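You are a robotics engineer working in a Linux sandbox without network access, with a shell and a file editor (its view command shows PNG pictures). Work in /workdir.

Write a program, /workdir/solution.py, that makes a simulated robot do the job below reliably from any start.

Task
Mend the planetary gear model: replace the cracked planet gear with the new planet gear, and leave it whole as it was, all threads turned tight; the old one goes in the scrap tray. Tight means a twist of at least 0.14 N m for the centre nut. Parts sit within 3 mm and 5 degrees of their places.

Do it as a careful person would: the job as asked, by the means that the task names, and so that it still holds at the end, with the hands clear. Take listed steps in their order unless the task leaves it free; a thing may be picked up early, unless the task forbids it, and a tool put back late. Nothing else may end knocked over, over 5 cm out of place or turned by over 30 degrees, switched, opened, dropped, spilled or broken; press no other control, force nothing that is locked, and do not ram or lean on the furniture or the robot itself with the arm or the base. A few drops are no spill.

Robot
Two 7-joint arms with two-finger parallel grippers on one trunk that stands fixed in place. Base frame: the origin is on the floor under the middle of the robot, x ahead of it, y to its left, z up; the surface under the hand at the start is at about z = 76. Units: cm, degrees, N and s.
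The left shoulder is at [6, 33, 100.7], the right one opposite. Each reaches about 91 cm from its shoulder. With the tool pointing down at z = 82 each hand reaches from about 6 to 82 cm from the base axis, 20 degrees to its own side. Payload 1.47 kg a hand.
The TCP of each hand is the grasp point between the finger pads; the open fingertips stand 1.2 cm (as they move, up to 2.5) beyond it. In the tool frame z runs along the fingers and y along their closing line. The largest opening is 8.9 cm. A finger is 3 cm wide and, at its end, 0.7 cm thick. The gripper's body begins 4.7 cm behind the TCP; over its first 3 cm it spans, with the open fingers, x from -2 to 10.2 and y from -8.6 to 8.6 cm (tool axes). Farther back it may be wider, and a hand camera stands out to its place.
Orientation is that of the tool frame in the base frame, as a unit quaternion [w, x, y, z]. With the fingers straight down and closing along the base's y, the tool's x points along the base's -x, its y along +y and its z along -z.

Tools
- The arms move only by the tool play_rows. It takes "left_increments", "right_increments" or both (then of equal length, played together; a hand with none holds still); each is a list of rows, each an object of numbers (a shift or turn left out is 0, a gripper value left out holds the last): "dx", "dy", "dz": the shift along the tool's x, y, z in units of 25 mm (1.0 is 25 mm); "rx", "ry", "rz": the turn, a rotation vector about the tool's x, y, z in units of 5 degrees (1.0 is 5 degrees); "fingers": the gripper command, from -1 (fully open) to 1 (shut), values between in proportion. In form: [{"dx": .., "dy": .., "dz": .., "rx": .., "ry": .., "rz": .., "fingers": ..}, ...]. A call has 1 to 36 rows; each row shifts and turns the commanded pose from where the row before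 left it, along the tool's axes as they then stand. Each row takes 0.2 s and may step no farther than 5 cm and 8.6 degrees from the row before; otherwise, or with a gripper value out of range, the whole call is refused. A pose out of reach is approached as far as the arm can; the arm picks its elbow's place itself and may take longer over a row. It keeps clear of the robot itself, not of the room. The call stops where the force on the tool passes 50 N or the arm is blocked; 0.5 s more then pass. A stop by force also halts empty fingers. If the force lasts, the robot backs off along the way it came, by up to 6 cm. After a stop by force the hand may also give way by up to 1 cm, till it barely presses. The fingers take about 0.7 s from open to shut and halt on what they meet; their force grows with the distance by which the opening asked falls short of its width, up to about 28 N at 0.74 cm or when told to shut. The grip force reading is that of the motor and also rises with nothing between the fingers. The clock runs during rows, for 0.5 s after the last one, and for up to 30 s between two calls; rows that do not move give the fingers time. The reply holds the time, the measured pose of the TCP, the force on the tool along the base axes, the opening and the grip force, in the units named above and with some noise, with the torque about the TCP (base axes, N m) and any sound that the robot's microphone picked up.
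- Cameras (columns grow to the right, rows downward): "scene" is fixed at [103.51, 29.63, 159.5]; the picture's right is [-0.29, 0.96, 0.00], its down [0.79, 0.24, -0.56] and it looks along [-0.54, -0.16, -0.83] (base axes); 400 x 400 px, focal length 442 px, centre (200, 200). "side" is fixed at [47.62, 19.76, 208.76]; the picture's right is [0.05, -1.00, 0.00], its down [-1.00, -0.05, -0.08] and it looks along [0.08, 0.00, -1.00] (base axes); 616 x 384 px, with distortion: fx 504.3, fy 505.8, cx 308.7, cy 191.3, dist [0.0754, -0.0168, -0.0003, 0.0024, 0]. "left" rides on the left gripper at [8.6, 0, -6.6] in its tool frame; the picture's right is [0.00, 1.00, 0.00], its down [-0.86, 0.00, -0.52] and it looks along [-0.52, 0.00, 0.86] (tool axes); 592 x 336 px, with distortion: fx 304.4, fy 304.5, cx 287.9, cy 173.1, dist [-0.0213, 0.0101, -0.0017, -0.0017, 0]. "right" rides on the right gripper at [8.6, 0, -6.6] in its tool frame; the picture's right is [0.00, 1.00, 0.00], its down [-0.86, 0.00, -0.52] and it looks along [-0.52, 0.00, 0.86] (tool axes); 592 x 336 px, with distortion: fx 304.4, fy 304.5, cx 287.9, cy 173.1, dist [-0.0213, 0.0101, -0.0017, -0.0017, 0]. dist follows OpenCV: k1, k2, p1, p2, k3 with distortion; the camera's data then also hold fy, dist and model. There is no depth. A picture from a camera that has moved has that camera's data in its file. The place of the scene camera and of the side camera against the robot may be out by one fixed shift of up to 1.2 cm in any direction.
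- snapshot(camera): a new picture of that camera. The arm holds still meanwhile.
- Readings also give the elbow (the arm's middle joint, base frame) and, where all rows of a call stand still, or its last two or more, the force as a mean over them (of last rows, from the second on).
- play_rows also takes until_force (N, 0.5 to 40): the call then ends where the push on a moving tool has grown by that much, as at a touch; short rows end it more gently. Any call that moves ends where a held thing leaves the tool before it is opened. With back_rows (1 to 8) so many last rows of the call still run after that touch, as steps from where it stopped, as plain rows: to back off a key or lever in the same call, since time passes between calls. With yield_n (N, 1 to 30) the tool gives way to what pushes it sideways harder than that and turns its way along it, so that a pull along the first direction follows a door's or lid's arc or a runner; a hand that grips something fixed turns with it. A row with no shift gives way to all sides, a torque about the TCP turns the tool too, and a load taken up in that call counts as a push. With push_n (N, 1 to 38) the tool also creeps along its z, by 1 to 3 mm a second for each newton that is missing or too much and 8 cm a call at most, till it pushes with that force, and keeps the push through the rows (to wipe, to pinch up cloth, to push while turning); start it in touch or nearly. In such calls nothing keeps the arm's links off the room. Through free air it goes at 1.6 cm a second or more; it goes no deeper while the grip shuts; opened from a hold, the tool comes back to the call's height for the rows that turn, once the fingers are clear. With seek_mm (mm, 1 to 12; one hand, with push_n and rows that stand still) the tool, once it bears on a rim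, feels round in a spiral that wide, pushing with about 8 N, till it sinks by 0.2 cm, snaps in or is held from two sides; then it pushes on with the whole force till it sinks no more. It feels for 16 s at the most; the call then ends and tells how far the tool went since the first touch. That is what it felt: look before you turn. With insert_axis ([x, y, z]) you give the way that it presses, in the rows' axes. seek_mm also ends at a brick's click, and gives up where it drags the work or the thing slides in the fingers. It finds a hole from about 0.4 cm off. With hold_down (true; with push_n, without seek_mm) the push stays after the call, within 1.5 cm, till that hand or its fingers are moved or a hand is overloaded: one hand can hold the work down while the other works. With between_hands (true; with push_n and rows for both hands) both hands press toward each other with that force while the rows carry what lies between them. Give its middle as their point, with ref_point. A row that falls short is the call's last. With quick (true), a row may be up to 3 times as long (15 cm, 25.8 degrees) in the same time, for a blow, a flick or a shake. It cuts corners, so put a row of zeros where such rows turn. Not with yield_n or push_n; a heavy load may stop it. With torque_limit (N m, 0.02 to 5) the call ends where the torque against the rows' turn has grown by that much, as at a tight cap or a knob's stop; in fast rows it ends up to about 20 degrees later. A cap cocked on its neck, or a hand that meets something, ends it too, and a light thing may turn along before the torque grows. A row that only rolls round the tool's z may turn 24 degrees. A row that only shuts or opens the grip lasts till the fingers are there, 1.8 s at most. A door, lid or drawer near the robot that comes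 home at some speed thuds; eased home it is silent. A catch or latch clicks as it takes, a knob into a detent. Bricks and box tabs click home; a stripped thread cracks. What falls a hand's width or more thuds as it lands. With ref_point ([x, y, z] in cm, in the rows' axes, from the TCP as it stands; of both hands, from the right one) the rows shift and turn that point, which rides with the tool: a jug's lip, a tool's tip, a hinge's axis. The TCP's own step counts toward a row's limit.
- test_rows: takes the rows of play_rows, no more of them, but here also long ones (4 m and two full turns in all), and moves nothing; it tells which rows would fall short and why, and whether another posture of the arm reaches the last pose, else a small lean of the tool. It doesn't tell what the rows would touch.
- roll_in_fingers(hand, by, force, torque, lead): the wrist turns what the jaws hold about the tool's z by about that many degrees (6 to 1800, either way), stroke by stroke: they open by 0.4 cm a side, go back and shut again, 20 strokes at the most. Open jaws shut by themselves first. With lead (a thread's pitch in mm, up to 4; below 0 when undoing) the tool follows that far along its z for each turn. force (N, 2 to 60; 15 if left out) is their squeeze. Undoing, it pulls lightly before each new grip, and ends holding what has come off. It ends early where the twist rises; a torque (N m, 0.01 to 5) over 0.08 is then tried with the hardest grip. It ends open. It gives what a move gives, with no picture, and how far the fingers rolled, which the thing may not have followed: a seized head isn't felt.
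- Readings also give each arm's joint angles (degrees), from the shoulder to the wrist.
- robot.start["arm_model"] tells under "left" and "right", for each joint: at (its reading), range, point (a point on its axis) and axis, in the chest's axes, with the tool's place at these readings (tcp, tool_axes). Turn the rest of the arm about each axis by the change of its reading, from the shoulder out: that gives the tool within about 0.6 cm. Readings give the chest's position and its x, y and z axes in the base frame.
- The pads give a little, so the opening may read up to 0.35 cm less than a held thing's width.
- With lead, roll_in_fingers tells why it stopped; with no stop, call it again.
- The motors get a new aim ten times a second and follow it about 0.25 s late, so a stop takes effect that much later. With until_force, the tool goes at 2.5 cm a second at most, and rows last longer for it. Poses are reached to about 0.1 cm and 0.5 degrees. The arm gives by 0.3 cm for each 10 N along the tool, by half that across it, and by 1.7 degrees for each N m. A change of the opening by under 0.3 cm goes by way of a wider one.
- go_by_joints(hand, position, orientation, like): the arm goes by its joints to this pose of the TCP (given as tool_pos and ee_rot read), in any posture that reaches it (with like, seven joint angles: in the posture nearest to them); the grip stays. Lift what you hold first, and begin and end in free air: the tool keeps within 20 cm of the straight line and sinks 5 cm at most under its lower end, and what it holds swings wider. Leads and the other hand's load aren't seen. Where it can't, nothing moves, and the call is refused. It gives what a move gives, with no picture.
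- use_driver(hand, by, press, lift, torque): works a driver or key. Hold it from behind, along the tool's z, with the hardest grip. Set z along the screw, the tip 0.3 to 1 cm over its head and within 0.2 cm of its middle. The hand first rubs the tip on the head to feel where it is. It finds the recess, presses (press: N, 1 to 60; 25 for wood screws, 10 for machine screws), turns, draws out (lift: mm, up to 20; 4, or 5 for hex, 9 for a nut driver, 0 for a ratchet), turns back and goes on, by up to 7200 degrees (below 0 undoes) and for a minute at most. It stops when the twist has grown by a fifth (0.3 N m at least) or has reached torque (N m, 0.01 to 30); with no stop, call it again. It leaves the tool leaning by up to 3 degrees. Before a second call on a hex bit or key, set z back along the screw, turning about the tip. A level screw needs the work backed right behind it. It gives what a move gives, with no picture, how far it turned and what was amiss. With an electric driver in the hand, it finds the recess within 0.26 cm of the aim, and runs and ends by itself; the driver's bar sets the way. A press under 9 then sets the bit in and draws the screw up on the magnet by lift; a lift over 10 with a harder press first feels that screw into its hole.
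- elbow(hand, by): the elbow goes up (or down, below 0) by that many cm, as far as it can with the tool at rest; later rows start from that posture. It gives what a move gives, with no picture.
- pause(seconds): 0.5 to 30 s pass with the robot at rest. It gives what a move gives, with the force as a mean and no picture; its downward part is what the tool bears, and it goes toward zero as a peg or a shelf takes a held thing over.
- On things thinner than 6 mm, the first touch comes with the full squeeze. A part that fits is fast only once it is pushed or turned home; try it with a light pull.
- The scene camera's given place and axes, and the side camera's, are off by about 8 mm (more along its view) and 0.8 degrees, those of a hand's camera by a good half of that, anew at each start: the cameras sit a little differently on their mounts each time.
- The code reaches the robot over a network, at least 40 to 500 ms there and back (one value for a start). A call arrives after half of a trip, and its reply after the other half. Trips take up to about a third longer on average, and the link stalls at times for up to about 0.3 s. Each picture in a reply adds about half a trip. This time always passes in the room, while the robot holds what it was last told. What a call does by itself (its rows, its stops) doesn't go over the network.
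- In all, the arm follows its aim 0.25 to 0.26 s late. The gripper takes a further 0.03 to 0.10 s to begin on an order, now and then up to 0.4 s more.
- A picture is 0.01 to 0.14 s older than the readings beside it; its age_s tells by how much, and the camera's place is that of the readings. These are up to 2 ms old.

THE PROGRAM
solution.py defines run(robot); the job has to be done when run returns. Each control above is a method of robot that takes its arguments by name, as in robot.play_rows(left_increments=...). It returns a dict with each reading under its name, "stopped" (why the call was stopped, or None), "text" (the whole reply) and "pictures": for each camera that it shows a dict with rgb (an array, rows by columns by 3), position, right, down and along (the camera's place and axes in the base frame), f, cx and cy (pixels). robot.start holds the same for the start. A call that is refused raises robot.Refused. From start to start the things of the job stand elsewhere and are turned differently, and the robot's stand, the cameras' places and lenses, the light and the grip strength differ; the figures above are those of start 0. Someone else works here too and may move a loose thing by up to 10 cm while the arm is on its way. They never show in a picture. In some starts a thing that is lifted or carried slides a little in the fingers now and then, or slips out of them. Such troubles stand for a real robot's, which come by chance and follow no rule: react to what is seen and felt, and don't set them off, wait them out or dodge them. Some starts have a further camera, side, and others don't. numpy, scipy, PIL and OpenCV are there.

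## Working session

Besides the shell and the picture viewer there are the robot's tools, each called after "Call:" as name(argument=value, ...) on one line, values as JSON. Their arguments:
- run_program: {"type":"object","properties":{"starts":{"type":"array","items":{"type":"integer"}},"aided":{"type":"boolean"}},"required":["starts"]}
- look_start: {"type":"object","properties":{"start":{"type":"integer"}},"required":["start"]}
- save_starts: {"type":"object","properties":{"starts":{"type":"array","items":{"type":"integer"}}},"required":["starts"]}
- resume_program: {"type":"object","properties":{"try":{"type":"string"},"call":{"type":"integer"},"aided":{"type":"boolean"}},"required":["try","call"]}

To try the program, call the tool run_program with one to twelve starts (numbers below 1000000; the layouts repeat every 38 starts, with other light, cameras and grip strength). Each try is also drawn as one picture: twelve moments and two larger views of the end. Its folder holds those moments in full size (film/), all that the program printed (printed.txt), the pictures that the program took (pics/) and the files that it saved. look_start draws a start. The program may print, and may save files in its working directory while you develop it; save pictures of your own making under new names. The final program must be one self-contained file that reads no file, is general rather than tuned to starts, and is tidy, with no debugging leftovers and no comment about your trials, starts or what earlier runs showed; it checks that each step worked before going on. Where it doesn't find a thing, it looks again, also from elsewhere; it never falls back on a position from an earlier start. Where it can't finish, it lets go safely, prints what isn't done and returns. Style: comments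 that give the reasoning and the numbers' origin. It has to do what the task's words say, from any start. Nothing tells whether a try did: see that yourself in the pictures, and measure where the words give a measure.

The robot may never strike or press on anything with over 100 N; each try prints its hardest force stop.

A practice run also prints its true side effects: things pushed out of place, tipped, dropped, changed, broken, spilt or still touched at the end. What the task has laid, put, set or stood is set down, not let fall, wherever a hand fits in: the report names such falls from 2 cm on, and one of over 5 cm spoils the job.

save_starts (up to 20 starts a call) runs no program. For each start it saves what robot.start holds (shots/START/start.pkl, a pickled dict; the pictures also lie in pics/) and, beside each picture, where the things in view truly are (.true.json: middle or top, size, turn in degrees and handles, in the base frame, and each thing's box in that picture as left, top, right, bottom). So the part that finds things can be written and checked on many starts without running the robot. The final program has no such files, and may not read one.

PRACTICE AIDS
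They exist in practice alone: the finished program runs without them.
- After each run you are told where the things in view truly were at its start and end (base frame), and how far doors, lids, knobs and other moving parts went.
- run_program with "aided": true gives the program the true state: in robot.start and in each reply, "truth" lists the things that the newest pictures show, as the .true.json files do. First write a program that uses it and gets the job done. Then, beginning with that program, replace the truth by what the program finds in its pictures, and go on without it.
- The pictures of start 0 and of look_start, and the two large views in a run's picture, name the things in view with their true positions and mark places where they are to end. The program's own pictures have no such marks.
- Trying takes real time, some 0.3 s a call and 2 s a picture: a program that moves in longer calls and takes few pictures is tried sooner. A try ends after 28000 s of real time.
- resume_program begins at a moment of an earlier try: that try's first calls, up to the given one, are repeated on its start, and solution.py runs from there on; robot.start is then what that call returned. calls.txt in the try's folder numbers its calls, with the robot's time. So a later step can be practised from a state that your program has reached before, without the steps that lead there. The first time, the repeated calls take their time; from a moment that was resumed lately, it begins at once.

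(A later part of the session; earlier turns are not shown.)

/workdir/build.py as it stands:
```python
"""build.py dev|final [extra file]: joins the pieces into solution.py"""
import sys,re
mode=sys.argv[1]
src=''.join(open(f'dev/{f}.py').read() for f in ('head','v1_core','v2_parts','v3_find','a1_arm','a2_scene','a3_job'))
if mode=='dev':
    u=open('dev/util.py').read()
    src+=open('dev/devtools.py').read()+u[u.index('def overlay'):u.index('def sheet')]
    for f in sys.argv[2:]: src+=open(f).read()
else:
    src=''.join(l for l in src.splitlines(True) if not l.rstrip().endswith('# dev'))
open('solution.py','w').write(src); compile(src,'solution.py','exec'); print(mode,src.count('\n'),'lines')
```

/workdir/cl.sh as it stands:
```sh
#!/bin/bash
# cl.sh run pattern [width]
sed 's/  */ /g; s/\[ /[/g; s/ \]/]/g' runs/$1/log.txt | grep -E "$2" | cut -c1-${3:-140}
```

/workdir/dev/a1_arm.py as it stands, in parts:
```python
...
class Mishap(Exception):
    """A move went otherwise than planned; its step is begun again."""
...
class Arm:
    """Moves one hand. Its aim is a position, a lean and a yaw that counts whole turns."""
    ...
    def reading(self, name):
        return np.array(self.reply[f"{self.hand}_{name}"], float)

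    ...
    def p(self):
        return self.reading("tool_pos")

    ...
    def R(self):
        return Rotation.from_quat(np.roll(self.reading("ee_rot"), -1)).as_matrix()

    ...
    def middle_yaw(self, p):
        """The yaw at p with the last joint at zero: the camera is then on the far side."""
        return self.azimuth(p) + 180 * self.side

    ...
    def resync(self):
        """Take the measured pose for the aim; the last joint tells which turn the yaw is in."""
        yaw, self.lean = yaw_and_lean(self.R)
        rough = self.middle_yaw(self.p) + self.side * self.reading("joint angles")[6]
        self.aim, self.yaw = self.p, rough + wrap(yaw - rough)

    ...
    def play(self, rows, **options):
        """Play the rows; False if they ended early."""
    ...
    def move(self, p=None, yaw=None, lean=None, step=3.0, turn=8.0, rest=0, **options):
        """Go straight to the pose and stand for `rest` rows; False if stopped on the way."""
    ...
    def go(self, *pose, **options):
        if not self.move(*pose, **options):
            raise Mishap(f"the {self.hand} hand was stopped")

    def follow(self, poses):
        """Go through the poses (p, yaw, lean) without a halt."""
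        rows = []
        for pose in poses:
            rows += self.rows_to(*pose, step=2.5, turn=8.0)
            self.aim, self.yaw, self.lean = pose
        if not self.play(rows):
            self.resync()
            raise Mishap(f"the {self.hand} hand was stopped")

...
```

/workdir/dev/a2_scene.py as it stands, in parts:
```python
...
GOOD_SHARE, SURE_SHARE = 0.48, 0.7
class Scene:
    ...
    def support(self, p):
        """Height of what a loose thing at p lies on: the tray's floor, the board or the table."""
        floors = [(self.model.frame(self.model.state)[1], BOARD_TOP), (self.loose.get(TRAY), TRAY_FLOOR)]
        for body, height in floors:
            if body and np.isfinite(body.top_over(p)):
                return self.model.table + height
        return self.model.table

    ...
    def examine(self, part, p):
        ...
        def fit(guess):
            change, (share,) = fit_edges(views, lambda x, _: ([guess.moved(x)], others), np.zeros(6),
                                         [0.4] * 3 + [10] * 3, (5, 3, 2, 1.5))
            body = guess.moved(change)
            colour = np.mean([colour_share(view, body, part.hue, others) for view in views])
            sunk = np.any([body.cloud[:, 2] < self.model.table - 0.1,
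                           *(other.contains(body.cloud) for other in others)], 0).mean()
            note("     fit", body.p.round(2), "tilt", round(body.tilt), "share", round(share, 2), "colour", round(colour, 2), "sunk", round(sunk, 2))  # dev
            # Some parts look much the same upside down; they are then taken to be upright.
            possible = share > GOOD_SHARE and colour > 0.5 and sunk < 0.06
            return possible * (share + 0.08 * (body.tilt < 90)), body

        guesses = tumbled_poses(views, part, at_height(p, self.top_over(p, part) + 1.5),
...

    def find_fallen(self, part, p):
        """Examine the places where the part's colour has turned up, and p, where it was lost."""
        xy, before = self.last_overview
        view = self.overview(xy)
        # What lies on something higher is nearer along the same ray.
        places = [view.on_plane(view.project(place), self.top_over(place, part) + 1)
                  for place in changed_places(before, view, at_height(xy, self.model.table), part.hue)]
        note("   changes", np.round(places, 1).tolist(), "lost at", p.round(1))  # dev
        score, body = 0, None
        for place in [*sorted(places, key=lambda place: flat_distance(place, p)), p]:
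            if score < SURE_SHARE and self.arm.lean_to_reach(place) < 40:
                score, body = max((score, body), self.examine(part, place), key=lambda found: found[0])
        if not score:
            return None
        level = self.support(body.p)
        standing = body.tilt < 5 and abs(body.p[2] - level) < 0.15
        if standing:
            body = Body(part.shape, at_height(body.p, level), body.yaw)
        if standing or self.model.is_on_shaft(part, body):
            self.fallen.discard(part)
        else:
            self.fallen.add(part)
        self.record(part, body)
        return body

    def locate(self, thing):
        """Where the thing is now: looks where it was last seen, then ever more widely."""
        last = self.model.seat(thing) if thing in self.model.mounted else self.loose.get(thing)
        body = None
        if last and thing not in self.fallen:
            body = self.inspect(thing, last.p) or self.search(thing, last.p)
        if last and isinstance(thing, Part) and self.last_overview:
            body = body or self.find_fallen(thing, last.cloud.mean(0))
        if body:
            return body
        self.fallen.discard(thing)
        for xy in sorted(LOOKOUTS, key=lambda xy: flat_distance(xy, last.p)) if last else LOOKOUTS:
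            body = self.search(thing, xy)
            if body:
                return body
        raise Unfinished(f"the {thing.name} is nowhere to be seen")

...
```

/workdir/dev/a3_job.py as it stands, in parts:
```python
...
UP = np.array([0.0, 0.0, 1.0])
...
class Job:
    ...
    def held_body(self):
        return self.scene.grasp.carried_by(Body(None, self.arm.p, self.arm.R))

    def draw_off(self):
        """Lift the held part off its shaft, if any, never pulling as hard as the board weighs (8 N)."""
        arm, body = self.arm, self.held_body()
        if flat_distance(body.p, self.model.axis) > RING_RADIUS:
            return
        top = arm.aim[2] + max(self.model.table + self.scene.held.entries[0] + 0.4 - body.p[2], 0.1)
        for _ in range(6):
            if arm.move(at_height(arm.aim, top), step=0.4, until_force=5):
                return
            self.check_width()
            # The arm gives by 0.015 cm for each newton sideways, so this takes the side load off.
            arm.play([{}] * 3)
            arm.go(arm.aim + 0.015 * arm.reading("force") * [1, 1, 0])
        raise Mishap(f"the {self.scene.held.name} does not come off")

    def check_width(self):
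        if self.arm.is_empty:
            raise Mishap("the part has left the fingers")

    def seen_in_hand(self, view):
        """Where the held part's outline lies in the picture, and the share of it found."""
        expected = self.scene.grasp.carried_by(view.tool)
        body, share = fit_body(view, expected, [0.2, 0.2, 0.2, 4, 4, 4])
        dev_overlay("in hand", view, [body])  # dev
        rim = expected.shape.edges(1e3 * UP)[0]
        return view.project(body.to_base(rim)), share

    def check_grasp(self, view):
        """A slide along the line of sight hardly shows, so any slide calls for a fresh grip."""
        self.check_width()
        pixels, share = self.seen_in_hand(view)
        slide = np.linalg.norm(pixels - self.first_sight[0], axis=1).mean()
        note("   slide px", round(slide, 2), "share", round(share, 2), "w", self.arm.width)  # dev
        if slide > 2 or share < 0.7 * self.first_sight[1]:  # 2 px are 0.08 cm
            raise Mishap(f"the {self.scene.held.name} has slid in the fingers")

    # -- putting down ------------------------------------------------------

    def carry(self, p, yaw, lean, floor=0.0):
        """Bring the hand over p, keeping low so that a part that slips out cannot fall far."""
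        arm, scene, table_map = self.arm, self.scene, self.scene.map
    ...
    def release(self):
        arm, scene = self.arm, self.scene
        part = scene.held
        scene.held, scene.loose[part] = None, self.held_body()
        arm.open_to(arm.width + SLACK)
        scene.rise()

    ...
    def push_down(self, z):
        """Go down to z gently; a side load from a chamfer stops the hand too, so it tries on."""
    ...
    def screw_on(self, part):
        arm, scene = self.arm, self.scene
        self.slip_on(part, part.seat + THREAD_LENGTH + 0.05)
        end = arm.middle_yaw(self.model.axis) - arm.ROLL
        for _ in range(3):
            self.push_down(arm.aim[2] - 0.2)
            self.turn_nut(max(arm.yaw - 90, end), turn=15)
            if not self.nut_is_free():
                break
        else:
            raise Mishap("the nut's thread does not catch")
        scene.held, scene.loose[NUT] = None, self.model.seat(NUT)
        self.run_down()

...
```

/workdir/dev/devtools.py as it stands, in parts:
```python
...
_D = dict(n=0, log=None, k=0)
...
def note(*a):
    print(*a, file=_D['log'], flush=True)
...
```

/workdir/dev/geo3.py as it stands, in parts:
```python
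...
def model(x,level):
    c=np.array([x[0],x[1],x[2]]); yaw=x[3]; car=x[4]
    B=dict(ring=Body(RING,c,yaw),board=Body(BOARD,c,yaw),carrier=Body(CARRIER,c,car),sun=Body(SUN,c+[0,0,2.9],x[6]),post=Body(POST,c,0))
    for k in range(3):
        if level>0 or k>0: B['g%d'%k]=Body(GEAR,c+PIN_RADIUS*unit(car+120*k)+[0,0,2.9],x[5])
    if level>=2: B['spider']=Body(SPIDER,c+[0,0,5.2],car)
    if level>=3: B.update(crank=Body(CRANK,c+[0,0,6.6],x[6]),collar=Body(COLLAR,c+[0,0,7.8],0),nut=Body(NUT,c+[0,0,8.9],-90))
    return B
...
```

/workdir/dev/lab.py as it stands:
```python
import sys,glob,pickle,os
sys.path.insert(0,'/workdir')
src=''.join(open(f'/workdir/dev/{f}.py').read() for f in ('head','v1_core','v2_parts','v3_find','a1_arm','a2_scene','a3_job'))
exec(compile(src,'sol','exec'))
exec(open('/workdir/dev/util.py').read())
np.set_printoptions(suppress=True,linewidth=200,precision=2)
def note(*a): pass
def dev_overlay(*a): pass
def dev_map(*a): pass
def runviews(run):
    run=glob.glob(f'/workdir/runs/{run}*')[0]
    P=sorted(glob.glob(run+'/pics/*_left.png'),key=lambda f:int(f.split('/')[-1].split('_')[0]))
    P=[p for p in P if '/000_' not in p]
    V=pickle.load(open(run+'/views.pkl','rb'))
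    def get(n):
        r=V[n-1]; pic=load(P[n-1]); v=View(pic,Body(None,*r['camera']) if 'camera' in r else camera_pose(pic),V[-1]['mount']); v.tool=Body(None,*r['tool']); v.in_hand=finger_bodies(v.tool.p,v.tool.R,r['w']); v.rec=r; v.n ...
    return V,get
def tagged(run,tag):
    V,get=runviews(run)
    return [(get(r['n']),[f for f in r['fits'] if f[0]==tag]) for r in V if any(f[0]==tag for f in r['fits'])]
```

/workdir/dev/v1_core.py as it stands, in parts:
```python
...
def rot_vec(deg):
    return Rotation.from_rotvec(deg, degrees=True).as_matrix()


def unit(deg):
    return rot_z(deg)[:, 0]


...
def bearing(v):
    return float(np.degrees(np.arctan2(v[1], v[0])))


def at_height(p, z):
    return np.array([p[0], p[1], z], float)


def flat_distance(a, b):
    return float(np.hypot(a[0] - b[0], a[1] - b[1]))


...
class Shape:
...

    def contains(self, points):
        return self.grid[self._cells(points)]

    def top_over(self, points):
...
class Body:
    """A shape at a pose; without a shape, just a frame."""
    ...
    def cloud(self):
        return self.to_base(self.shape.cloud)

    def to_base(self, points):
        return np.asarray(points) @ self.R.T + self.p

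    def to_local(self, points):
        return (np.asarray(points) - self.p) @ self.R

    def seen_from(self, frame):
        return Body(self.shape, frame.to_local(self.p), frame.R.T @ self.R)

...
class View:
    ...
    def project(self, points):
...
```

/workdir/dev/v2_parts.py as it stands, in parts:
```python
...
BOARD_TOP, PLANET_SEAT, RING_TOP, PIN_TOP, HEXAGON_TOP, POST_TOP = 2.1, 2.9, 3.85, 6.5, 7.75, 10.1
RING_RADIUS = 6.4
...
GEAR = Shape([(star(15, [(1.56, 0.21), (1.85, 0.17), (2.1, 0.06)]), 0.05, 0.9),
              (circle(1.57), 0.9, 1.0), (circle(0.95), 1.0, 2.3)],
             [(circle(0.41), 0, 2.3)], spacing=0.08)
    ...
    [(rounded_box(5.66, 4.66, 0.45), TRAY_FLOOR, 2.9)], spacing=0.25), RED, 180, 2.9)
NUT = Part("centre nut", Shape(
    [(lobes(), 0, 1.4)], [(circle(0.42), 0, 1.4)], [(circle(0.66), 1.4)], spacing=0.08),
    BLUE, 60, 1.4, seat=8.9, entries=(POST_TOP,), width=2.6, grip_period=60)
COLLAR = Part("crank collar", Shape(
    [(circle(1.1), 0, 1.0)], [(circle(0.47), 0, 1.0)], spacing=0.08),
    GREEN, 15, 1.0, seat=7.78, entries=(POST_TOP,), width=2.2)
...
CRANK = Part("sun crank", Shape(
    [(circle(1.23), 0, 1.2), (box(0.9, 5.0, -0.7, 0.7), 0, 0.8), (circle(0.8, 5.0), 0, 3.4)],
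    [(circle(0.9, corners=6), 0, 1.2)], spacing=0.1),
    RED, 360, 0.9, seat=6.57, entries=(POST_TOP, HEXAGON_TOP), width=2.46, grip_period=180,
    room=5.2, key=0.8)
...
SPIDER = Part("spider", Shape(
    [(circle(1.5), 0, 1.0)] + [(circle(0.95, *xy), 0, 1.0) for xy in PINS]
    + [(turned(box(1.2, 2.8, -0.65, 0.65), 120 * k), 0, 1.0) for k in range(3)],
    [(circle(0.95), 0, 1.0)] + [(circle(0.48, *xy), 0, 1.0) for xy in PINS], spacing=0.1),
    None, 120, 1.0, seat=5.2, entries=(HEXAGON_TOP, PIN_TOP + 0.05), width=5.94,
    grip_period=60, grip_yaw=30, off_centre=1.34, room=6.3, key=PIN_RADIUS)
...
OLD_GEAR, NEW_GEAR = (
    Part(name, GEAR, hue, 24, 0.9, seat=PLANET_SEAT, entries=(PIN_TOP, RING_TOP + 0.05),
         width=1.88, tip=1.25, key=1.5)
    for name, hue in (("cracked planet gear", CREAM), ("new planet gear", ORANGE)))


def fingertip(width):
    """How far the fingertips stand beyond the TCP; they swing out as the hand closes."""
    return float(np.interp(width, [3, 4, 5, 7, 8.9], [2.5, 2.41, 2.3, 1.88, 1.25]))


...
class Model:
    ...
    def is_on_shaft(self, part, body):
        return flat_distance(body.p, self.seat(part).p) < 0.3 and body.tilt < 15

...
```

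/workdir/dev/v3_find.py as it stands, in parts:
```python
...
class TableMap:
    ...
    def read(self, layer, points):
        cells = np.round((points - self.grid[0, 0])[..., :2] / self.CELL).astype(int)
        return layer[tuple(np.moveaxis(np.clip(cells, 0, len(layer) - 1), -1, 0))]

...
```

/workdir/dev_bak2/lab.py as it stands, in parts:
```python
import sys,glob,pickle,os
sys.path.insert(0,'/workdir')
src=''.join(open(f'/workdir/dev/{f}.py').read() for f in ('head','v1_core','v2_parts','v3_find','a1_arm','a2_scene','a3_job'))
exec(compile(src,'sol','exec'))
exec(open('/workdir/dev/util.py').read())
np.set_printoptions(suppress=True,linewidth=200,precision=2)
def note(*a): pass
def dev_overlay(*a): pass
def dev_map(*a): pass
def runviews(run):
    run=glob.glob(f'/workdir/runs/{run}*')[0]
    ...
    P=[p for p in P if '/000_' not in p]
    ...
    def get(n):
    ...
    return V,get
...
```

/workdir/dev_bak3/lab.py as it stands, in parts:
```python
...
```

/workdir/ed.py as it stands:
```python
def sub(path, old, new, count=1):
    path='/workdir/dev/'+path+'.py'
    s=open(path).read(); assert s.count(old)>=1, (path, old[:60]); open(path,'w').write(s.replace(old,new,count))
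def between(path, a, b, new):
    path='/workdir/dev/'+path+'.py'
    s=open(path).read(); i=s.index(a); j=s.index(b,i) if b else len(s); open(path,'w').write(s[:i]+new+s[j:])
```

View /tmp/m.png

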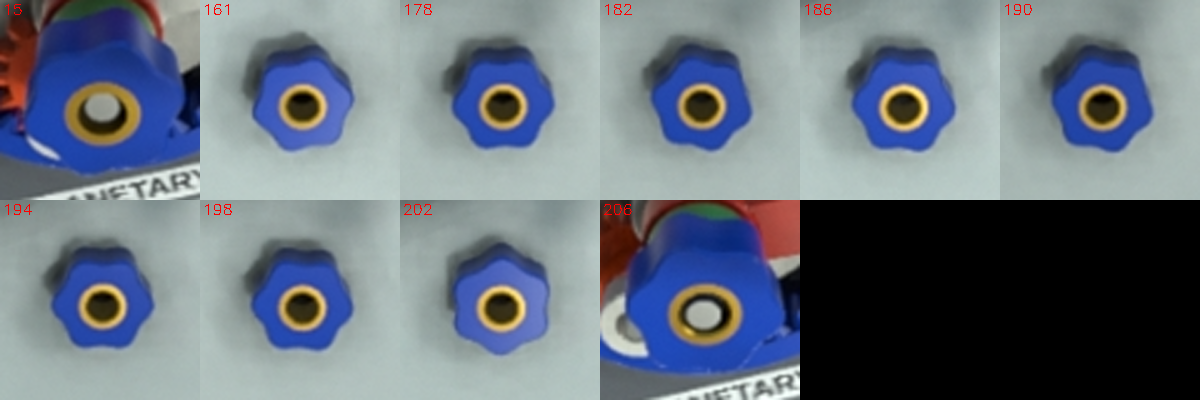

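```bash
cd /workdir; ./cl.sh 032_start43 "." 200 | sed -n '/taking the centre nut off t/,/taking the crank collar off t/p' | grep  "DROP\|examined\|grip\|park\|touch\|  *fit " | head -50; ./cl.sh 029_start12 "DROP centre|examined centre|MISHAP scr" 200;  python - <<'E'
exec(open('/workdir/dev/lab.py').read())
tiles=[]
for run,ns in (('031_start39',None),('031_start41',None),('032_start43',(161,178,202)),('029_start12',None)):
  T=tagged(run,'centre nut')
  T=[(v,f) for v,f in T if f[0][1][2]<77 and (ns is None or v.n in ns)][-3:]
  for v,f in T:
    c=v.project(f[0][1]+[0,0,1.0]).astype(int)
    im=np.pad(v.rgb,((30,30),(30,30),(0,0)))[c[1]:c[1]+60,c[0]:c[0]+60]
    im=cv2.resize(im[:,:,::-1].astype(np.uint8),None,fx=4,fy=4,interpolation=cv2.INTER_CUBIC)
    cv2.putText(im,run[:3]+run[9:]+' '+str(v.n),(2,14),0,0.5,(0,0,255),1); tiles.append(im)
while len(tiles)%5: tiles.append(tiles[0]*0)
cv2.imwrite('/tmp/m.png',np.vstack([np.hstack(tiles[i:i+5]) for i in range(0,len(tiles),5)]))
E
```

```text
grip [66.8 15.95 87.67] 33 [-0. 0.] w 2.6 2.65 F [-0.5 0.4 -0.3]
 park [60.8 31.2 76.] 329 [-0. -0.]
DROP centre nut dist 6.7 height 7.4 [64.32 22.1 86.13]
 fit [63.02 25.19 78.09] tilt 1 share 0.84 colour 0.83 sunk 0.11
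 fit [63. 25.18 79.45] tilt 179 share 0.86 colour 0.76 sunk 0.0
 fit [63.21 24.88 78.38] tilt 25 share 0.43 colour 0.78 sunk 0.03
 fit [63.02 25.2 78.08] tilt 1 share 0.84 colour 0.83 sunk 0.11
 fit [63.02 25.2 78.09] tilt 1 share 0.84 colour 0.83 sunk 0.11
 fit [62.87 25.52 79.57] tilt 148 share 0.47 colour 0.83 sunk 0.02
 fit [63.03 25.18 78.09] tilt 1 share 0.83 colour 0.83 sunk 0.12
 fit [66.72 15.8 85.02] tilt 5 share 0.22 colour 0.05 sunk 0.0
 examined centre nut [63. 25.2 79.1] [63. 25.18 79.45] tilt 179 score 0.86
grip [63.01 25.9 81.07] 267 [-25. 1.] w 2.73 2.77 F [-0.6 0.2 -0.3]
 park [60.8 31.2 76.] 238 [42. -26.]
 touch 0.01
 fit [60.36 29.94 77.49] tilt 104 share 0.68 colour 0.65 sunk 0.0
 fit [61.06 31.09 77.17] tilt 77 share 0.64 colour 0.72 sunk 0.0
 fit [60.7 30.83 77.63] tilt 161 share 0.45 colour 0.56 sunk 0.0
 fit [61.02 30.96 77.65] tilt 160 share 0.47 colour 0.62 sunk 0.0
 fit [60.72 30.64 76.3] tilt 20 share 0.45 colour 0.72 sunk 0.0
 fit [61.14 30.86 76.41] tilt 21 share 0.44 colour 0.72 sunk 0.0
 fit [60.94 30.49 75.97] tilt 2 share 0.43 colour 0.72 sunk 0.0
 fit [66.66 15.92 85.07] tilt 2 share 0.27 colour 0.0 sunk 0.01
 examined centre nut [60.8 30.9 77.] [61.06 31.09 77.17] tilt 77 score 0.72
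grip [60.31 29.98 79.14] 47 [18. -17.] w 3.0 3.08 F [-1.2 0.4 -0.4]
 park [60.8 31.2 76.] 238 [42. -26.]
 touch 0.68
 fit [60.77 31.23 75.95] tilt 2 share 0.87 colour 0.82 sunk 0.01
 fit [60.76 31.24 75.95] tilt 2 share 0.88 colour 0.82 sunk 0.01
 fit [60.73 31.18 77.32] tilt 177 share 0.79 colour 0.67 sunk 0.0
 fit [60.74 31.19 77.31] tilt 178 share 0.77 colour 0.67 sunk 0.0
 fit [60.76 31.23 75.95] tilt 2 share 0.87 colour 0.82 sunk 0.01
 fit [60.73 31.18 77.32] tilt 177 share 0.81 colour 0.67 sunk 0.0
 fit [60.76 31.24 75.95] tilt 2 share 0.87 colour 0.82 sunk 0.01
 fit [66.83 15.97 84.93] tilt 0 share 0.0 colour 0.0 sunk 0.0
 examined centre nut [60.7 31.2 77.] [60.76 31.24 75.95] tilt 2 score 0.96
DROP centre nut dist 7.9 height 5.9 [53.85 8.71 84.61]
 examined centre nut [53.8 8.9 79.1] [53.76 8.57 78.11] tilt 2 score 0.84
 examined centre nut [50.5 1.7 77.] [50.57 1.56 76.02] tilt 1 score 0.84
MISHAP scrapping the cracked gear dropped on purpose
DROP centre nut dist 7.5 height 5.9 [53.96 9.36 84.63]
MISHAP screwing the nut on dropped on purpose
 examined centre nut [52.6 3.5 77.] [52.55 3.49 76.] tilt 1 score 0.86
 examined centre nut [41.9 18.7 77.] [41.82 18.54 75.99] tilt 1 score 0.89
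```

View /tmp/m.png

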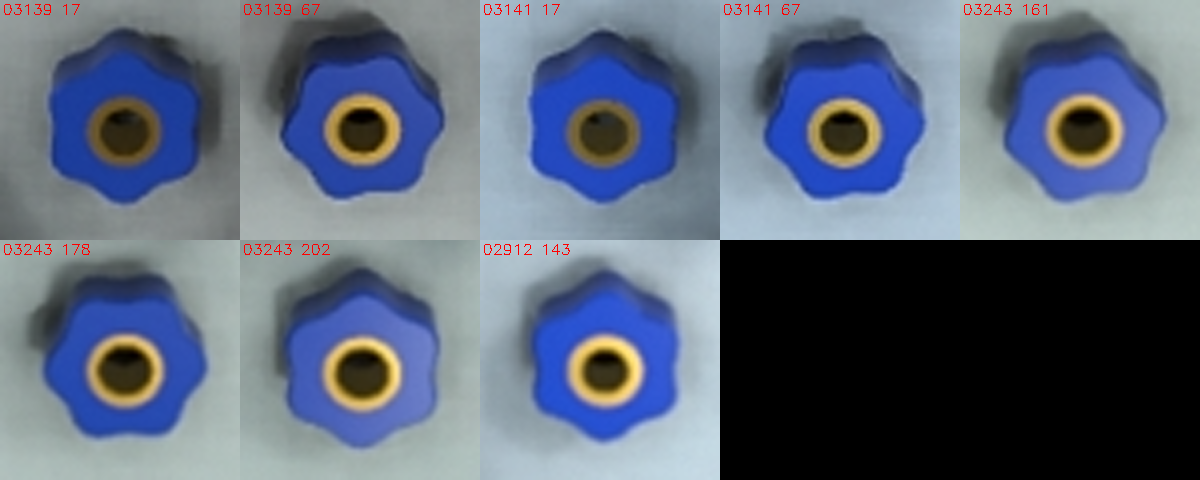

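```bash
cd /workdir; rm -rf dev_bak4; cp -r dev dev_bak4; python - <<'E'
from ed import *
# --- draw-off
between('a3_job','    def draw_off(self):','    def check_width(self):','''    def draw_off(self):
        """Lift the held part off its shaft, if any, never pulling as hard as the board weighs (8 N)."""
        arm, part, body = self.arm, self.scene.held, self.held_body()
        if flat_distance(body.p, self.model.axis) > RING_RADIUS:
            return
        on_shaft, low = self.model.is_on_shaft(part, body), arm.aim[2]
        if on_shaft and body.tilt > 1.5:
            # The crank sags towards its handle, and would bind if it were drawn off like that.
            spin, pivot = np.degrees(np.cross(body.R[:, 2], UP)), body.p + 0.6 * UP
            arm.go(pivot + rot_vec(spin) @ (arm.aim - pivot), None, arm.lean + spin[:2], turn=2)
        shaft = PIN_TOP if part.shape is GEAR else POST_TOP
        top = low + max(self.model.table + shaft + 0.4 - body.p[2], 0.1)
        for _ in range(6):
            if arm.move(at_height(arm.aim, top), step=0.4, until_force=5):
                break
            self.check_width()
            # The arm gives by 0.015 cm for each newton sideways, so this takes the side load off.
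            arm.play([{}] * 3)
            arm.go(arm.aim + 0.015 * arm.reading("force") * [1, 1, 0])
        else:
            raise Mishap(f"the {part.name} does not come off")
        if on_shaft and not self.is_free(part):
            self.push_down(low)
            self.release()
            raise Mishap(f"the {part.name} binds on its shaft")

    def is_free(self, part):
        """Feel sideways: the sun and the carrier weigh too little to be felt if they have come along."""
        arm, start = self.arm, self.arm.aim
        # Only a move away from the post cannot be followed by the carrier turning.
        way = bearing(self.held_body().p - self.model.axis) if part.shape is GEAR else arm.yaw + 90
        # The board slides at about 5 N.
        free = arm.move(start + 1.5 * unit(way), step=0.2, until_force=2.5)
        self.check_width()
        note("   free", part.name, free, (arm.p - start).round(2))  # dev
        if not free:
            arm.go(start, step=0.2)
        return free

''')
sub('a1_arm','''        """Go through the poses (p, yaw, lean) without a halt."""''','''        """Go through the poses (p, yaw, lean) without a halt, unless something is touched."""''')
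sub('a1_arm','''        if not self.play(rows):
            self.resync()''','''        if not self.play(rows, until_force=4):
            self.resync()''')
# --- parts that look the same upside down
sub('v1_core','''    def contains(self, points):
        return self.shape.contains(self.to_local(points))
''','''    def turned_over(self):
        return Body(self.shape, self.to_base([0, 0, self.shape.height]), self.R * [1, -1, -1])

    def contains(self, points):
        return self.shape.contains(self.to_local(points))
''')
sub('v2_parts','''def fingertip(width):''','''TWO_FACED = (NUT, COLLAR, SPIDER)  # these look the same upside down


def fingertip(width):''')
sub('v2_parts','''ORANGE)))


TWO''','''ORANGE)))
TWO''')
sub('a2_scene','''            sunk = np.any([body.cloud[:, 2] < self.model.table - 0.1,
                           *(other.contains(body.cloud) for other in others)], 0).mean()
''','''            cloud = body.cloud + [0, 0, 0.15]  # the fit's height may be that far out
            sunk = np.any([cloud[:, 2] < self.model.table, *(other.contains(cloud) for other in others)], 0).mean()
''')
sub('a2_scene','''            # Some parts look much the same upside down; they are then taken to be upright.
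            possible = share > GOOD_SHARE and colour > 0.5 and sunk < 0.06
            return possible * (share + 0.08 * (body.tilt < 90)), body
''','''            return share * (share > GOOD_SHARE and colour > 0.5 and sunk < 0.06), body
''')
sub('a2_scene','''    def find_fallen(self, part, p):
        """Examine the places where the part's colour has turned up, and p, where it was lost."""
        xy, before = self.last_overview
''','''    def find_fallen(self, part, last):
        """Examine the places where the part's colour has turned up, and where it was last."""
        (xy, before), p = self.last_overview, last.cloud.mean(0)
''')
sub('a2_scene','''        level = self.support(body.p)
        standing''','''        if part in TWO_FACED and body.R[:, 2] @ last.R[:, 2] < 0:
            body = body.turned_over()
        level = self.support(body.p)
        standing''')
sub('a2_scene','self.find_fallen(thing, last.cloud.mean(0))','self.find_fallen(thing, last)')
sub('a3_job','''        end = arm.middle_yaw(self.model.axis) - arm.ROLL
        for _ in range(3):
''','''        end, height = arm.middle_yaw(self.model.axis) - arm.ROLL, arm.aim[2]
        for _ in range(3):
''')
sub('a3_job','''        else:
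            raise Mishap("the nut's thread does not catch")''','''        else:
            if arm.p[2] < height - 0.4:
                # After a fall it may be upside down, and that way round it slides over the thread.
                scene.grasp = scene.grasp.turned_over()
                scene.fallen.add(NUT)
            raise Mishap("the nut's thread does not catch")''')
E
cat > dev/probe_jam.py <<'E'


# ---- practice only: cocks the crank and the old gear on their shafts once, and turns the nut over
_steps, _draw, _move = Job.steps, Job.draw_off, Arm.move
def draw_off(self):
    part, arm, scene = self.scene.held, self.arm, self.scene
    body = self.held_body()
    if part in (CRANK, OLD_GEAR) and _D.get(part.name, 0) < 1 and self.model.is_on_shaft(part, body):
        _D[part.name] = _D.get(part.name, 0) + 1
        if part is CRANK:
            spin, pivot = 4.5 * unit(body.yaw + 90), body.p + 0.6 * UP
        else:
            spin, pivot = 3.5 * unit(arm.yaw), body.p + 1.2 * UP
        arm.go(pivot + rot_vec(spin) @ (arm.aim - pivot), None, arm.lean + spin[:2], turn=2, rest=1)
        scene.grasp = Body(part.shape, body.p, body.yaw).seen_from(Body(None, arm.p, arm.R))
        note('COCKED', part.name, arm.reading('force'))
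    return _draw(self)
Job.draw_off = draw_off
def steps(self):
    s = _steps(self)
    def flip():
        self.scene.loose[NUT] = self.scene.loose[NUT].turned_over(); self.scene.fallen.add(NUT)
        return True
    return s[:3] + [('probe: believing the nut upside down', flip), ('probe: turning it over', s[2][1])] + s[3:]
Job.steps = steps
E
sed -n '/def pick_fallen/,/def held_body/p' dev/a3_job.py | head -5; python build.py dev dev/probe_jam.py
```

```text
    def pick_fallen(self, part, body):
        arm, scene = self.arm, self.scene
        scene.fallen.add(part)
        scene.hover(body.cloud.mean(0))
        self.close_on(body, *self.rescue_pose(part, body))
dev 2074 lines
```

Call:
run_program(starts=[7,42,43,46,47,48,49,50])

```text
start 7: the program ran to its end; ended at 1630 s after 839 calls; force stops 0; side effects: none; picture: runs/035_start7/film.png
truly, at the start (base frame, cm): planet carrier middle [61.8, 16.0, 80.3], turned -90.0 degrees; sun gear middle [61.8, 16.0, 81.3], turned -90.0 degrees; planet gear middle [60.4, 0.3, 77.2], turned -144.0 degrees; planet gear middle [64.7, 17.7, 80.0], turned -42.0 degrees; planet gear middle [58.9, 17.7, 80.1], turned 174.0 degrees; three-armed spider middle [61.8, 15.2, 81.7], turned -90.0 degrees; sun crank middle [63.8, 14.8, 84.2], turned -30.0 degrees; crank collar middle [61.8, 16.0, 84.3], turned -90.0 degrees; centre nut middle [61.8, 16.0, 85.6], turned -90.0 degrees; cracked planet gear middle [61.8, 12.6, 80.0], turned 102.0 degrees; scrap tray top [69.7, 38.8, 76.4], turned -75.0 degrees; planetary gear board middle [61.0, 16.0, 81.0], turned -90.0 degrees; scrap tray middle [69.7, 38.8, 77.5], turned -75.0 degrees; dust cloth middle [51.2, -30.1, 76.1]
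truly, at the end (base frame, cm): planet carrier middle [61.8, 16.0, 80.3], turned -89.0 degrees; sun gear middle [61.9, 16.0, 81.3], turned -89.0 degrees; planet gear middle [61.9, 12.6, 80.0], turned 151.0 degrees; planet gear middle [64.7, 17.7, 80.0], turned -42.0 degrees; planet gear middle [58.9, 17.6, 80.1], turned 174.0 degrees; three-armed spider middle [61.8, 15.1, 81.7], turned -89.0 degrees; sun crank middle [63.9, 14.8, 84.2], turned -29.0 degrees; centre nut middle [61.9, 16.0, 85.6], turned 86.0 degrees; cracked planet gear middle [70.1, 38.9, 77.5], turned 103.0 degrees; scrap tray top [69.7, 38.8, 76.4], turned -75.0 degrees; scrap tray middle [69.7, 38.8, 77.5], turned -75.0 degrees; planetary gear board middle [61.1, 16.0, 81.0], turned -89.0 degrees; dust cloth middle [51.2, -30.1, 76.1]
While screwing the nut on: the fingers missed the centre nut; trying again.
While screwing the nut on: the nut's thread does not catch; trying again.
The gear model is mended.

start 42: the program ran to its end; ended at 1672 s after 867 calls; force stops 0; side effects: none; picture: runs/035_start42/film.png
truly, at the start (base frame, cm): planet carrier middle [66.8, 21.0, 80.3], turned -90.0 degrees; sun gear middle [66.8, 21.0, 81.3], turned -90.0 degrees; planet gear middle [55.9, 2.6, 77.2], turned -27.0 degrees; planet gear middle [69.7, 22.7, 80.0], turned -42.0 degrees; planet gear middle [63.9, 22.7, 80.1], turned 174.0 degrees; three-armed spider middle [66.8, 20.1, 81.7], turned -90.0 degrees; sun crank middle [68.8, 19.8, 84.2], turned -30.0 degrees; crank collar middle [66.8, 21.0, 84.3], turned -90.0 degrees; centre nut middle [66.8, 21.0, 85.6], turned -90.0 degrees; cracked planet gear middle [66.8, 17.6, 80.0], turned 102.0 degrees; scrap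 tray top [66.9, 44.0, 76.4], turned -120.0 degrees; dust cloth middle [56.2, -25.2, 76.1]
truly, at the end (base frame, cm): planet carrier middle [66.9, 21.0, 80.3], turned -90.0 degrees; sun gear middle [66.9, 21.0, 81.3], turned -89.0 degrees; planet gear middle [66.9, 17.6, 80.0], turned -90.0 degrees; planet gear middle [69.8, 22.7, 80.0], turned -43.0 degrees; planet gear middle [63.9, 22.7, 80.1], turned 173.0 degrees; three-armed spider middle [66.9, 20.2, 81.7], turned -90.0 degrees; sun crank middle [69.0, 19.9, 84.2], turned -29.0 degrees; centre nut middle [66.9, 21.0, 85.6], turned 87.0 degrees; cracked planet gear middle [67.2, 44.3, 77.5], turned 103.0 degrees; scrap tray top [66.8, 44.4, 76.4], turned -121.0 degrees; scrap tray middle [66.8, 44.4, 77.5], turned -121.0 degrees; planetary gear board middle [66.1, 21.0, 81.0], turned -90.0 degrees; dust cloth middle [56.2, -25.2, 76.1]
While taking the sun crank off: the sun crank binds on its shaft; trying again.
While screwing the nut on: the nut's thread does not catch; trying again.
The gear model is mended.

start 43: the program ran to its end; ended at 1858 s after 849 calls; force stops 0; side effects: none; picture: runs/035_start43/film.png
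truly, at the start (base frame, cm): planet carrier middle [66.8, 16.0, 80.3], turned -90.0 degrees; sun gear middle [66.8, 16.0, 81.3], turned -90.0 degrees; planet gear middle [63.1, -9.5, 77.2], turned -61.0 degrees; planet gear middle [69.7, 17.7, 80.0], turned -42.0 degrees; planet gear middle [63.9, 17.7, 80.1], turned 174.0 degrees; three-armed spider middle [66.8, 15.1, 81.7], turned -90.0 degrees; sun crank middle [68.8, 14.8, 84.2], turned -30.0 degrees; crank collar middle [66.8, 16.0, 84.3], turned -90.0 degrees; centre nut middle [66.8, 16.0, 85.6], turned -90.0 degrees; cracked planet gear middle [66.8, 12.6, 80.0], turned 102.0 degrees; scrap tray top [73.0, 36.3, 76.4], turned -70.0 degrees; dust cloth middle [56.2, -30.2, 76.1]; planetary gear board middle [66.0, 16.0, 81.0], turned -90.0 degrees
truly, at the end (base frame, cm): planet carrier middle [66.9, 16.0, 80.3], turned -90.0 degrees; sun gear middle [66.9, 16.0, 81.3], turned -90.0 degrees; planet gear middle [66.8, 12.6, 80.0], turned -139.0 degrees; planet gear middle [69.8, 17.7, 80.0], turned -42.0 degrees; planet gear middle [63.9, 17.7, 80.1], turned 173.0 degrees; three-armed spider middle [66.9, 15.2, 81.7], turned -90.0 degrees; sun crank middle [68.9, 14.8, 84.2], turned -30.0 degrees; crank collar middle [66.9, 16.0, 84.3], turned -171.0 degrees; centre nut middle [66.9, 16.0, 85.6], turned 146.0 degrees; cracked planet gear middle [73.5, 36.3, 77.5], turned 102.0 degrees; scrap tray top [73.1, 36.3, 76.4], turned -70.0 degrees; scrap tray middle [73.1, 36.3, 77.5], turned -70.0 degrees; planetary gear board middle [66.1, 16.0, 81.0], turned -90.0 degrees; dust cloth middle [56.2, -30.2, 76.1]
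truly, parts that move: cam crank turns from 0 (shut) to 360 (open) degrees: -0 at the start, -0 to -0 on the way, -0 at the end
While screwing the nut on: the nut's thread does not catch; trying again.
The gear model is mended.

start 46: the program ran to its end; ended at 1651 s after 816 calls; force stops 0; side effects: none; picture: runs/035_start46/film.png
truly, at the start (base frame, cm): planet carrier middle [61.8, 16.0, 80.3], turned -90.0 degrees; sun gear middle [61.8, 16.0, 81.3], turned -90.0 degrees; planet gear middle [61.3, -1.6, 77.2], turned 6.0 degrees; planet gear middle [64.7, 17.7, 80.0], turned -42.0 degrees; planet gear middle [58.9, 17.7, 80.1], turned 174.0 degrees; three-armed spider middle [61.8, 15.1, 81.7], turned -90.0 degrees; sun crank middle [63.8, 14.8, 84.2], turned -30.0 degrees; crank collar middle [61.8, 16.0, 84.3], turned -90.0 degrees; centre nut middle [61.8, 16.0, 85.6], turned -90.0 degrees; cracked planet gear middle [61.8, 12.6, 80.0], turned 102.0 degrees; scrap tray top [73.7, 36.9, 76.4], turned -78.0 degrees; dust cloth middle [51.2, -30.2, 76.1]; planetary gear board middle [61.0, 16.0, 81.0], turned -90.0 degrees
truly, at the end (base frame, cm): planet carrier middle [61.8, 16.0, 80.3], turned -91.0 degrees; sun gear middle [61.8, 16.0, 81.3], turned -93.0 degrees; planet gear middle [61.8, 12.6, 80.0], turned -64.0 degrees; planet gear middle [64.8, 17.6, 80.0], turned -41.0 degrees; planet gear middle [58.9, 17.7, 80.1], turned 175.0 degrees; three-armed spider middle [61.8, 15.1, 81.7], turned -91.0 degrees; sun crank middle [63.8, 14.7, 84.2], turned -33.0 degrees; centre nut middle [61.8, 16.0, 85.6], turned -141.0 degrees; cracked planet gear middle [74.1, 37.0, 77.5], turned 103.0 degrees; scrap tray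 top [73.7, 36.9, 76.4], turned -78.0 degrees; scrap tray middle [73.7, 36.9, 77.5], turned -78.0 degrees; planetary gear board middle [61.0, 16.0, 81.0], turned -90.0 degrees; dust cloth middle [51.2, -30.2, 76.1]
While screwing the nut on: the nut's thread does not catch; trying again.
While screwing the nut on: the left hand was stopped; trying again.
The gear model is mended.

start 47: the program ran to its end; ended at 1609 s after 793 calls; force stops 0; side effects: none; picture: runs/035_start47/film.png
truly, at the start (base frame, cm): planet carrier middle [66.8, 16.0, 80.3], turned -90.0 degrees; sun gear middle [66.8, 16.0, 81.3], turned -90.0 degrees; planet gear middle [60.3, -9.9, 77.2], turned -10.0 degrees; planet gear middle [69.7, 17.7, 80.0], turned -42.0 degrees; planet gear middle [63.9, 17.7, 80.1], turned 174.0 degrees; three-armed spider middle [66.8, 15.1, 81.7], turned -90.0 degrees; sun crank middle [68.8, 14.8, 84.2], turned -30.0 degrees; crank collar middle [66.8, 16.0, 84.3], turned -90.0 degrees; centre nut middle [66.8, 16.0, 85.6], turned -90.0 degrees; cracked planet gear middle [66.8, 12.6, 80.0], turned 102.0 degrees; scrap tray top [65.6, 35.6, 76.4], turned -67.0 degrees; planetary gear board middle [66.0, 16.0, 81.0], turned -90.0 degrees; scrap tray middle [65.6, 35.6, 77.5], turned -67.0 degrees
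truly, at the end (base frame, cm): planet carrier middle [66.9, 16.0, 80.3], turned -91.0 degrees; sun gear middle [66.9, 16.0, 81.3], turned -91.0 degrees; planet gear middle [66.8, 12.6, 80.0], turned -65.0 degrees; planet gear middle [69.8, 17.7, 80.0], turned -41.0 degrees; planet gear middle [63.9, 17.7, 80.1], turned 175.0 degrees; three-armed spider middle [66.9, 15.2, 81.7], turned -91.0 degrees; sun crank middle [68.9, 14.8, 84.2], turned -31.0 degrees; centre nut middle [66.9, 16.0, 85.6], turned 30.0 degrees; cracked planet gear middle [65.9, 35.6, 77.5], turned 103.0 degrees; scrap tray top [65.6, 35.6, 76.4], turned -67.0 degrees; scrap tray middle [65.6, 35.6, 77.5], turned -67.0 degrees; planetary gear board middle [66.1, 16.0, 81.0], turned -90.0 degrees; dust cloth middle [56.2, -30.2, 76.1]
While screwing the nut on: the nut's thread does not catch; trying again.
The gear model is mended.

start 48: the program ran to its end; ended at 1600 s after 821 calls; force stops 0; side effects: none; picture: runs/035_start48/film.png
truly, at the start (base frame, cm): planet carrier middle [56.8, 16.0, 80.3], turned -90.0 degrees; sun gear middle [56.8, 16.0, 81.3], turned -90.0 degrees; planet gear middle [64.9, -10.3, 77.2], turned 138.0 degrees; planet gear middle [59.7, 17.7, 80.0], turned -42.0 degrees; planet gear middle [53.9, 17.7, 80.1], turned 174.0 degrees; three-armed spider middle [56.8, 15.1, 81.7], turned -90.0 degrees; sun crank middle [58.8, 14.8, 84.2], turned -30.0 degrees; crank collar middle [56.8, 16.0, 84.3], turned -90.0 degrees; centre nut middle [56.8, 16.0, 85.6], turned -90.0 degrees; cracked planet gear middle [56.8, 12.6, 80.0], turned 102.0 degrees; scrap tray top [73.1, 34.4, 76.4], turned -86.0 degrees; planetary gear board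 middle [56.0, 16.0, 81.0], turned -90.0 degrees; dust cloth middle [46.2, -30.2, 76.1]; scrap tray middle [73.1, 34.4, 77.5], turned -86.0 degrees
truly, at the end (base frame, cm): planet carrier middle [56.8, 16.0, 80.3], turned -90.0 degrees; sun gear middle [56.8, 16.0, 81.3], turned -90.0 degrees; planet gear middle [56.8, 12.7, 80.0], turned 79.0 degrees; planet gear middle [59.7, 17.7, 80.0], turned -41.0 degrees; planet gear middle [53.9, 17.7, 80.1], turned 175.0 degrees; three-armed spider middle [56.8, 15.2, 81.7], turned -90.0 degrees; sun crank middle [58.9, 14.8, 84.2], turned -30.0 degrees; crank collar middle [56.8, 16.0, 84.3], turned 88.0 degrees; centre nut middle [56.8, 16.0, 85.6], turned 25.0 degrees; cracked planet gear middle [73.6, 34.5, 77.5], turned 101.0 degrees; scrap tray top [73.2, 34.4, 76.4], turned -86.0 degrees; scrap tray middle [73.2, 34.4, 77.5], turned -86.0 degrees; planetary gear board middle [56.0, 16.0, 81.0], turned -90.0 degrees; dust cloth middle [46.2, -30.2, 76.1]
truly, parts that move: cam crank turns from 0 (shut) to 360 (open) degrees: -0 at the start, -0 to -0 on the way, -0 at the end; cam follower slides from -40 (shut) to 12 (open) mm: -0.6 at the start, -0.6 to -0.6 on the way, -0.6 at the end
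While screwing the nut on: the nut's thread does not catch; trying again.
The gear model is mended.

start 49: the program ran to its end; ended at 1947 s after 890 calls; force stops 0; side effects: none; picture: runs/035_start49/film.png
truly, at the start (base frame, cm): planet carrier middle [56.8, 16.0, 80.3], turned -90.0 degrees; sun gear middle [56.8, 16.0, 81.3], turned -90.0 degrees; planet gear middle [59.6, 0.2, 77.2], turned 79.0 degrees; planet gear middle [59.7, 17.7, 80.0], turned -42.0 degrees; planet gear middle [53.9, 17.7, 80.1], turned 174.0 degrees; three-armed spider middle [56.8, 15.1, 81.7], turned -90.0 degrees; sun crank middle [58.8, 14.8, 84.2], turned -30.0 degrees; crank collar middle [56.8, 16.0, 84.3], turned -90.0 degrees; centre nut middle [56.8, 16.0, 85.6], turned -90.0 degrees; cracked planet gear middle [56.8, 12.6, 80.0], turned 102.0 degrees; scrap tray top [63.4, 37.3, 76.4], turned -72.0 degrees; scrap tray middle [63.4, 37.3, 77.5], turned -72.0 degrees; planetary gear board middle [56.0, 16.0, 81.0], turned -90.0 degrees; dust cloth middle [46.2, -30.2, 76.1]
truly, at the end (base frame, cm): planet carrier middle [56.8, 16.0, 80.3], turned -91.0 degrees; sun gear middle [56.8, 16.0, 81.3], turned -94.0 degrees; planet gear middle [56.7, 12.7, 80.0], turned 6.0 degrees; planet gear middle [59.8, 17.6, 80.0], turned -42.0 degrees; planet gear middle [53.9, 17.8, 80.1], turned 174.0 degrees; three-armed spider middle [56.8, 15.2, 81.7], turned -92.0 degrees; sun crank middle [58.8, 14.7, 84.2], turned -34.0 degrees; centre nut middle [56.8, 16.0, 85.6], turned -154.0 degrees; cracked planet gear middle [63.4, 37.1, 77.5], turned 103.0 degrees; scrap tray top [63.4, 37.3, 76.4], turned -72.0 degrees; scrap tray middle [63.4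, 37.3, 77.5], turned -72.0 degrees; planetary gear board middle [56.0, 16.0, 81.0], turned -91.0 degrees; dust cloth middle [46.2, -30.2, 76.1]
truly, parts that move: cam follower slides from -40 (shut) to 12 (open) mm: -0.6 at the start, -0.6 to -0.6 on the way, -0.6 at the end
While taking the sun crank off: the sun crank binds on its shaft; trying again.
While screwing the nut on: the nut's thread does not catch; trying again.
The gear model is mended.

start 50: the program ran to its end; ended at 1727 s after 867 calls; force stops 0; side effects: none; picture: runs/035_start50/film.png
truly, at the start (base frame, cm): planet carrier middle [56.8, 16.0, 80.3], turned -90.0 degrees; sun gear middle [56.8, 16.0, 81.3], turned -90.0 degrees; planet gear middle [51.9, -5.8, 77.2], turned 113.0 degrees; planet gear middle [59.7, 17.7, 80.0], turned -42.0 degrees; planet gear middle [53.9, 17.7, 80.1], turned 174.0 degrees; three-armed spider middle [56.8, 15.1, 81.7], turned -90.0 degrees; sun crank middle [58.8, 14.8, 84.2], turned -30.0 degrees; crank collar middle [56.8, 16.0, 84.3], turned -90.0 degrees; centre nut middle [56.8, 16.0, 85.6], turned -90.0 degrees; cracked planet gear middle [56.8, 12.6, 80.0], turned 102.0 degrees; scrap tray top [55.8, 36.3, 76.4], turned -96.0 degrees; scrap tray middle [55.8, 36.3, 77.5], turned -96.0 degrees; planetary gear board middle [56.0, 16.0, 81.0], turned -90.0 degrees; dust cloth middle [46.2, -30.2, 76.1]
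truly, at the end (base frame, cm): planet carrier middle [56.9, 16.0, 80.3], turned -90.0 degrees; sun gear middle [56.9, 16.0, 81.3], turned -90.0 degrees; planet gear middle [56.9, 12.6, 80.0], turned 53.0 degrees; planet gear middle [59.8, 17.7, 80.0], turned -43.0 degrees; planet gear middle [54.0, 17.7, 80.1], turned 173.0 degrees; three-armed spider middle [56.9, 15.2, 81.7], turned -90.0 degrees; sun crank middle [58.9, 14.8, 84.2], turned -30.0 degrees; crank collar middle [56.9, 16.0, 84.3], turned -122.0 degrees; centre nut middle [56.9, 16.0, 85.6], turned -147.0 degrees; cracked planet gear middle [56.1, 36.4, 77.5], turned 103.0 degrees; scrap tray top [55.8, 36.3, 76.4], turned -96.0 degrees; scrap tray middle [55.8, 36.3, 77.5], turned -96.0 degrees; planetary gear board middle [56.1, 16.0, 81.0], turned -91.0 degrees; dust cloth middle [46.2, -30.2, 76.1]
While screwing the nut on: the nut's thread does not catch; trying again.
While screwing the nut on: the centre nut has slid in the fingers; trying again.
The gear model is mended.
```

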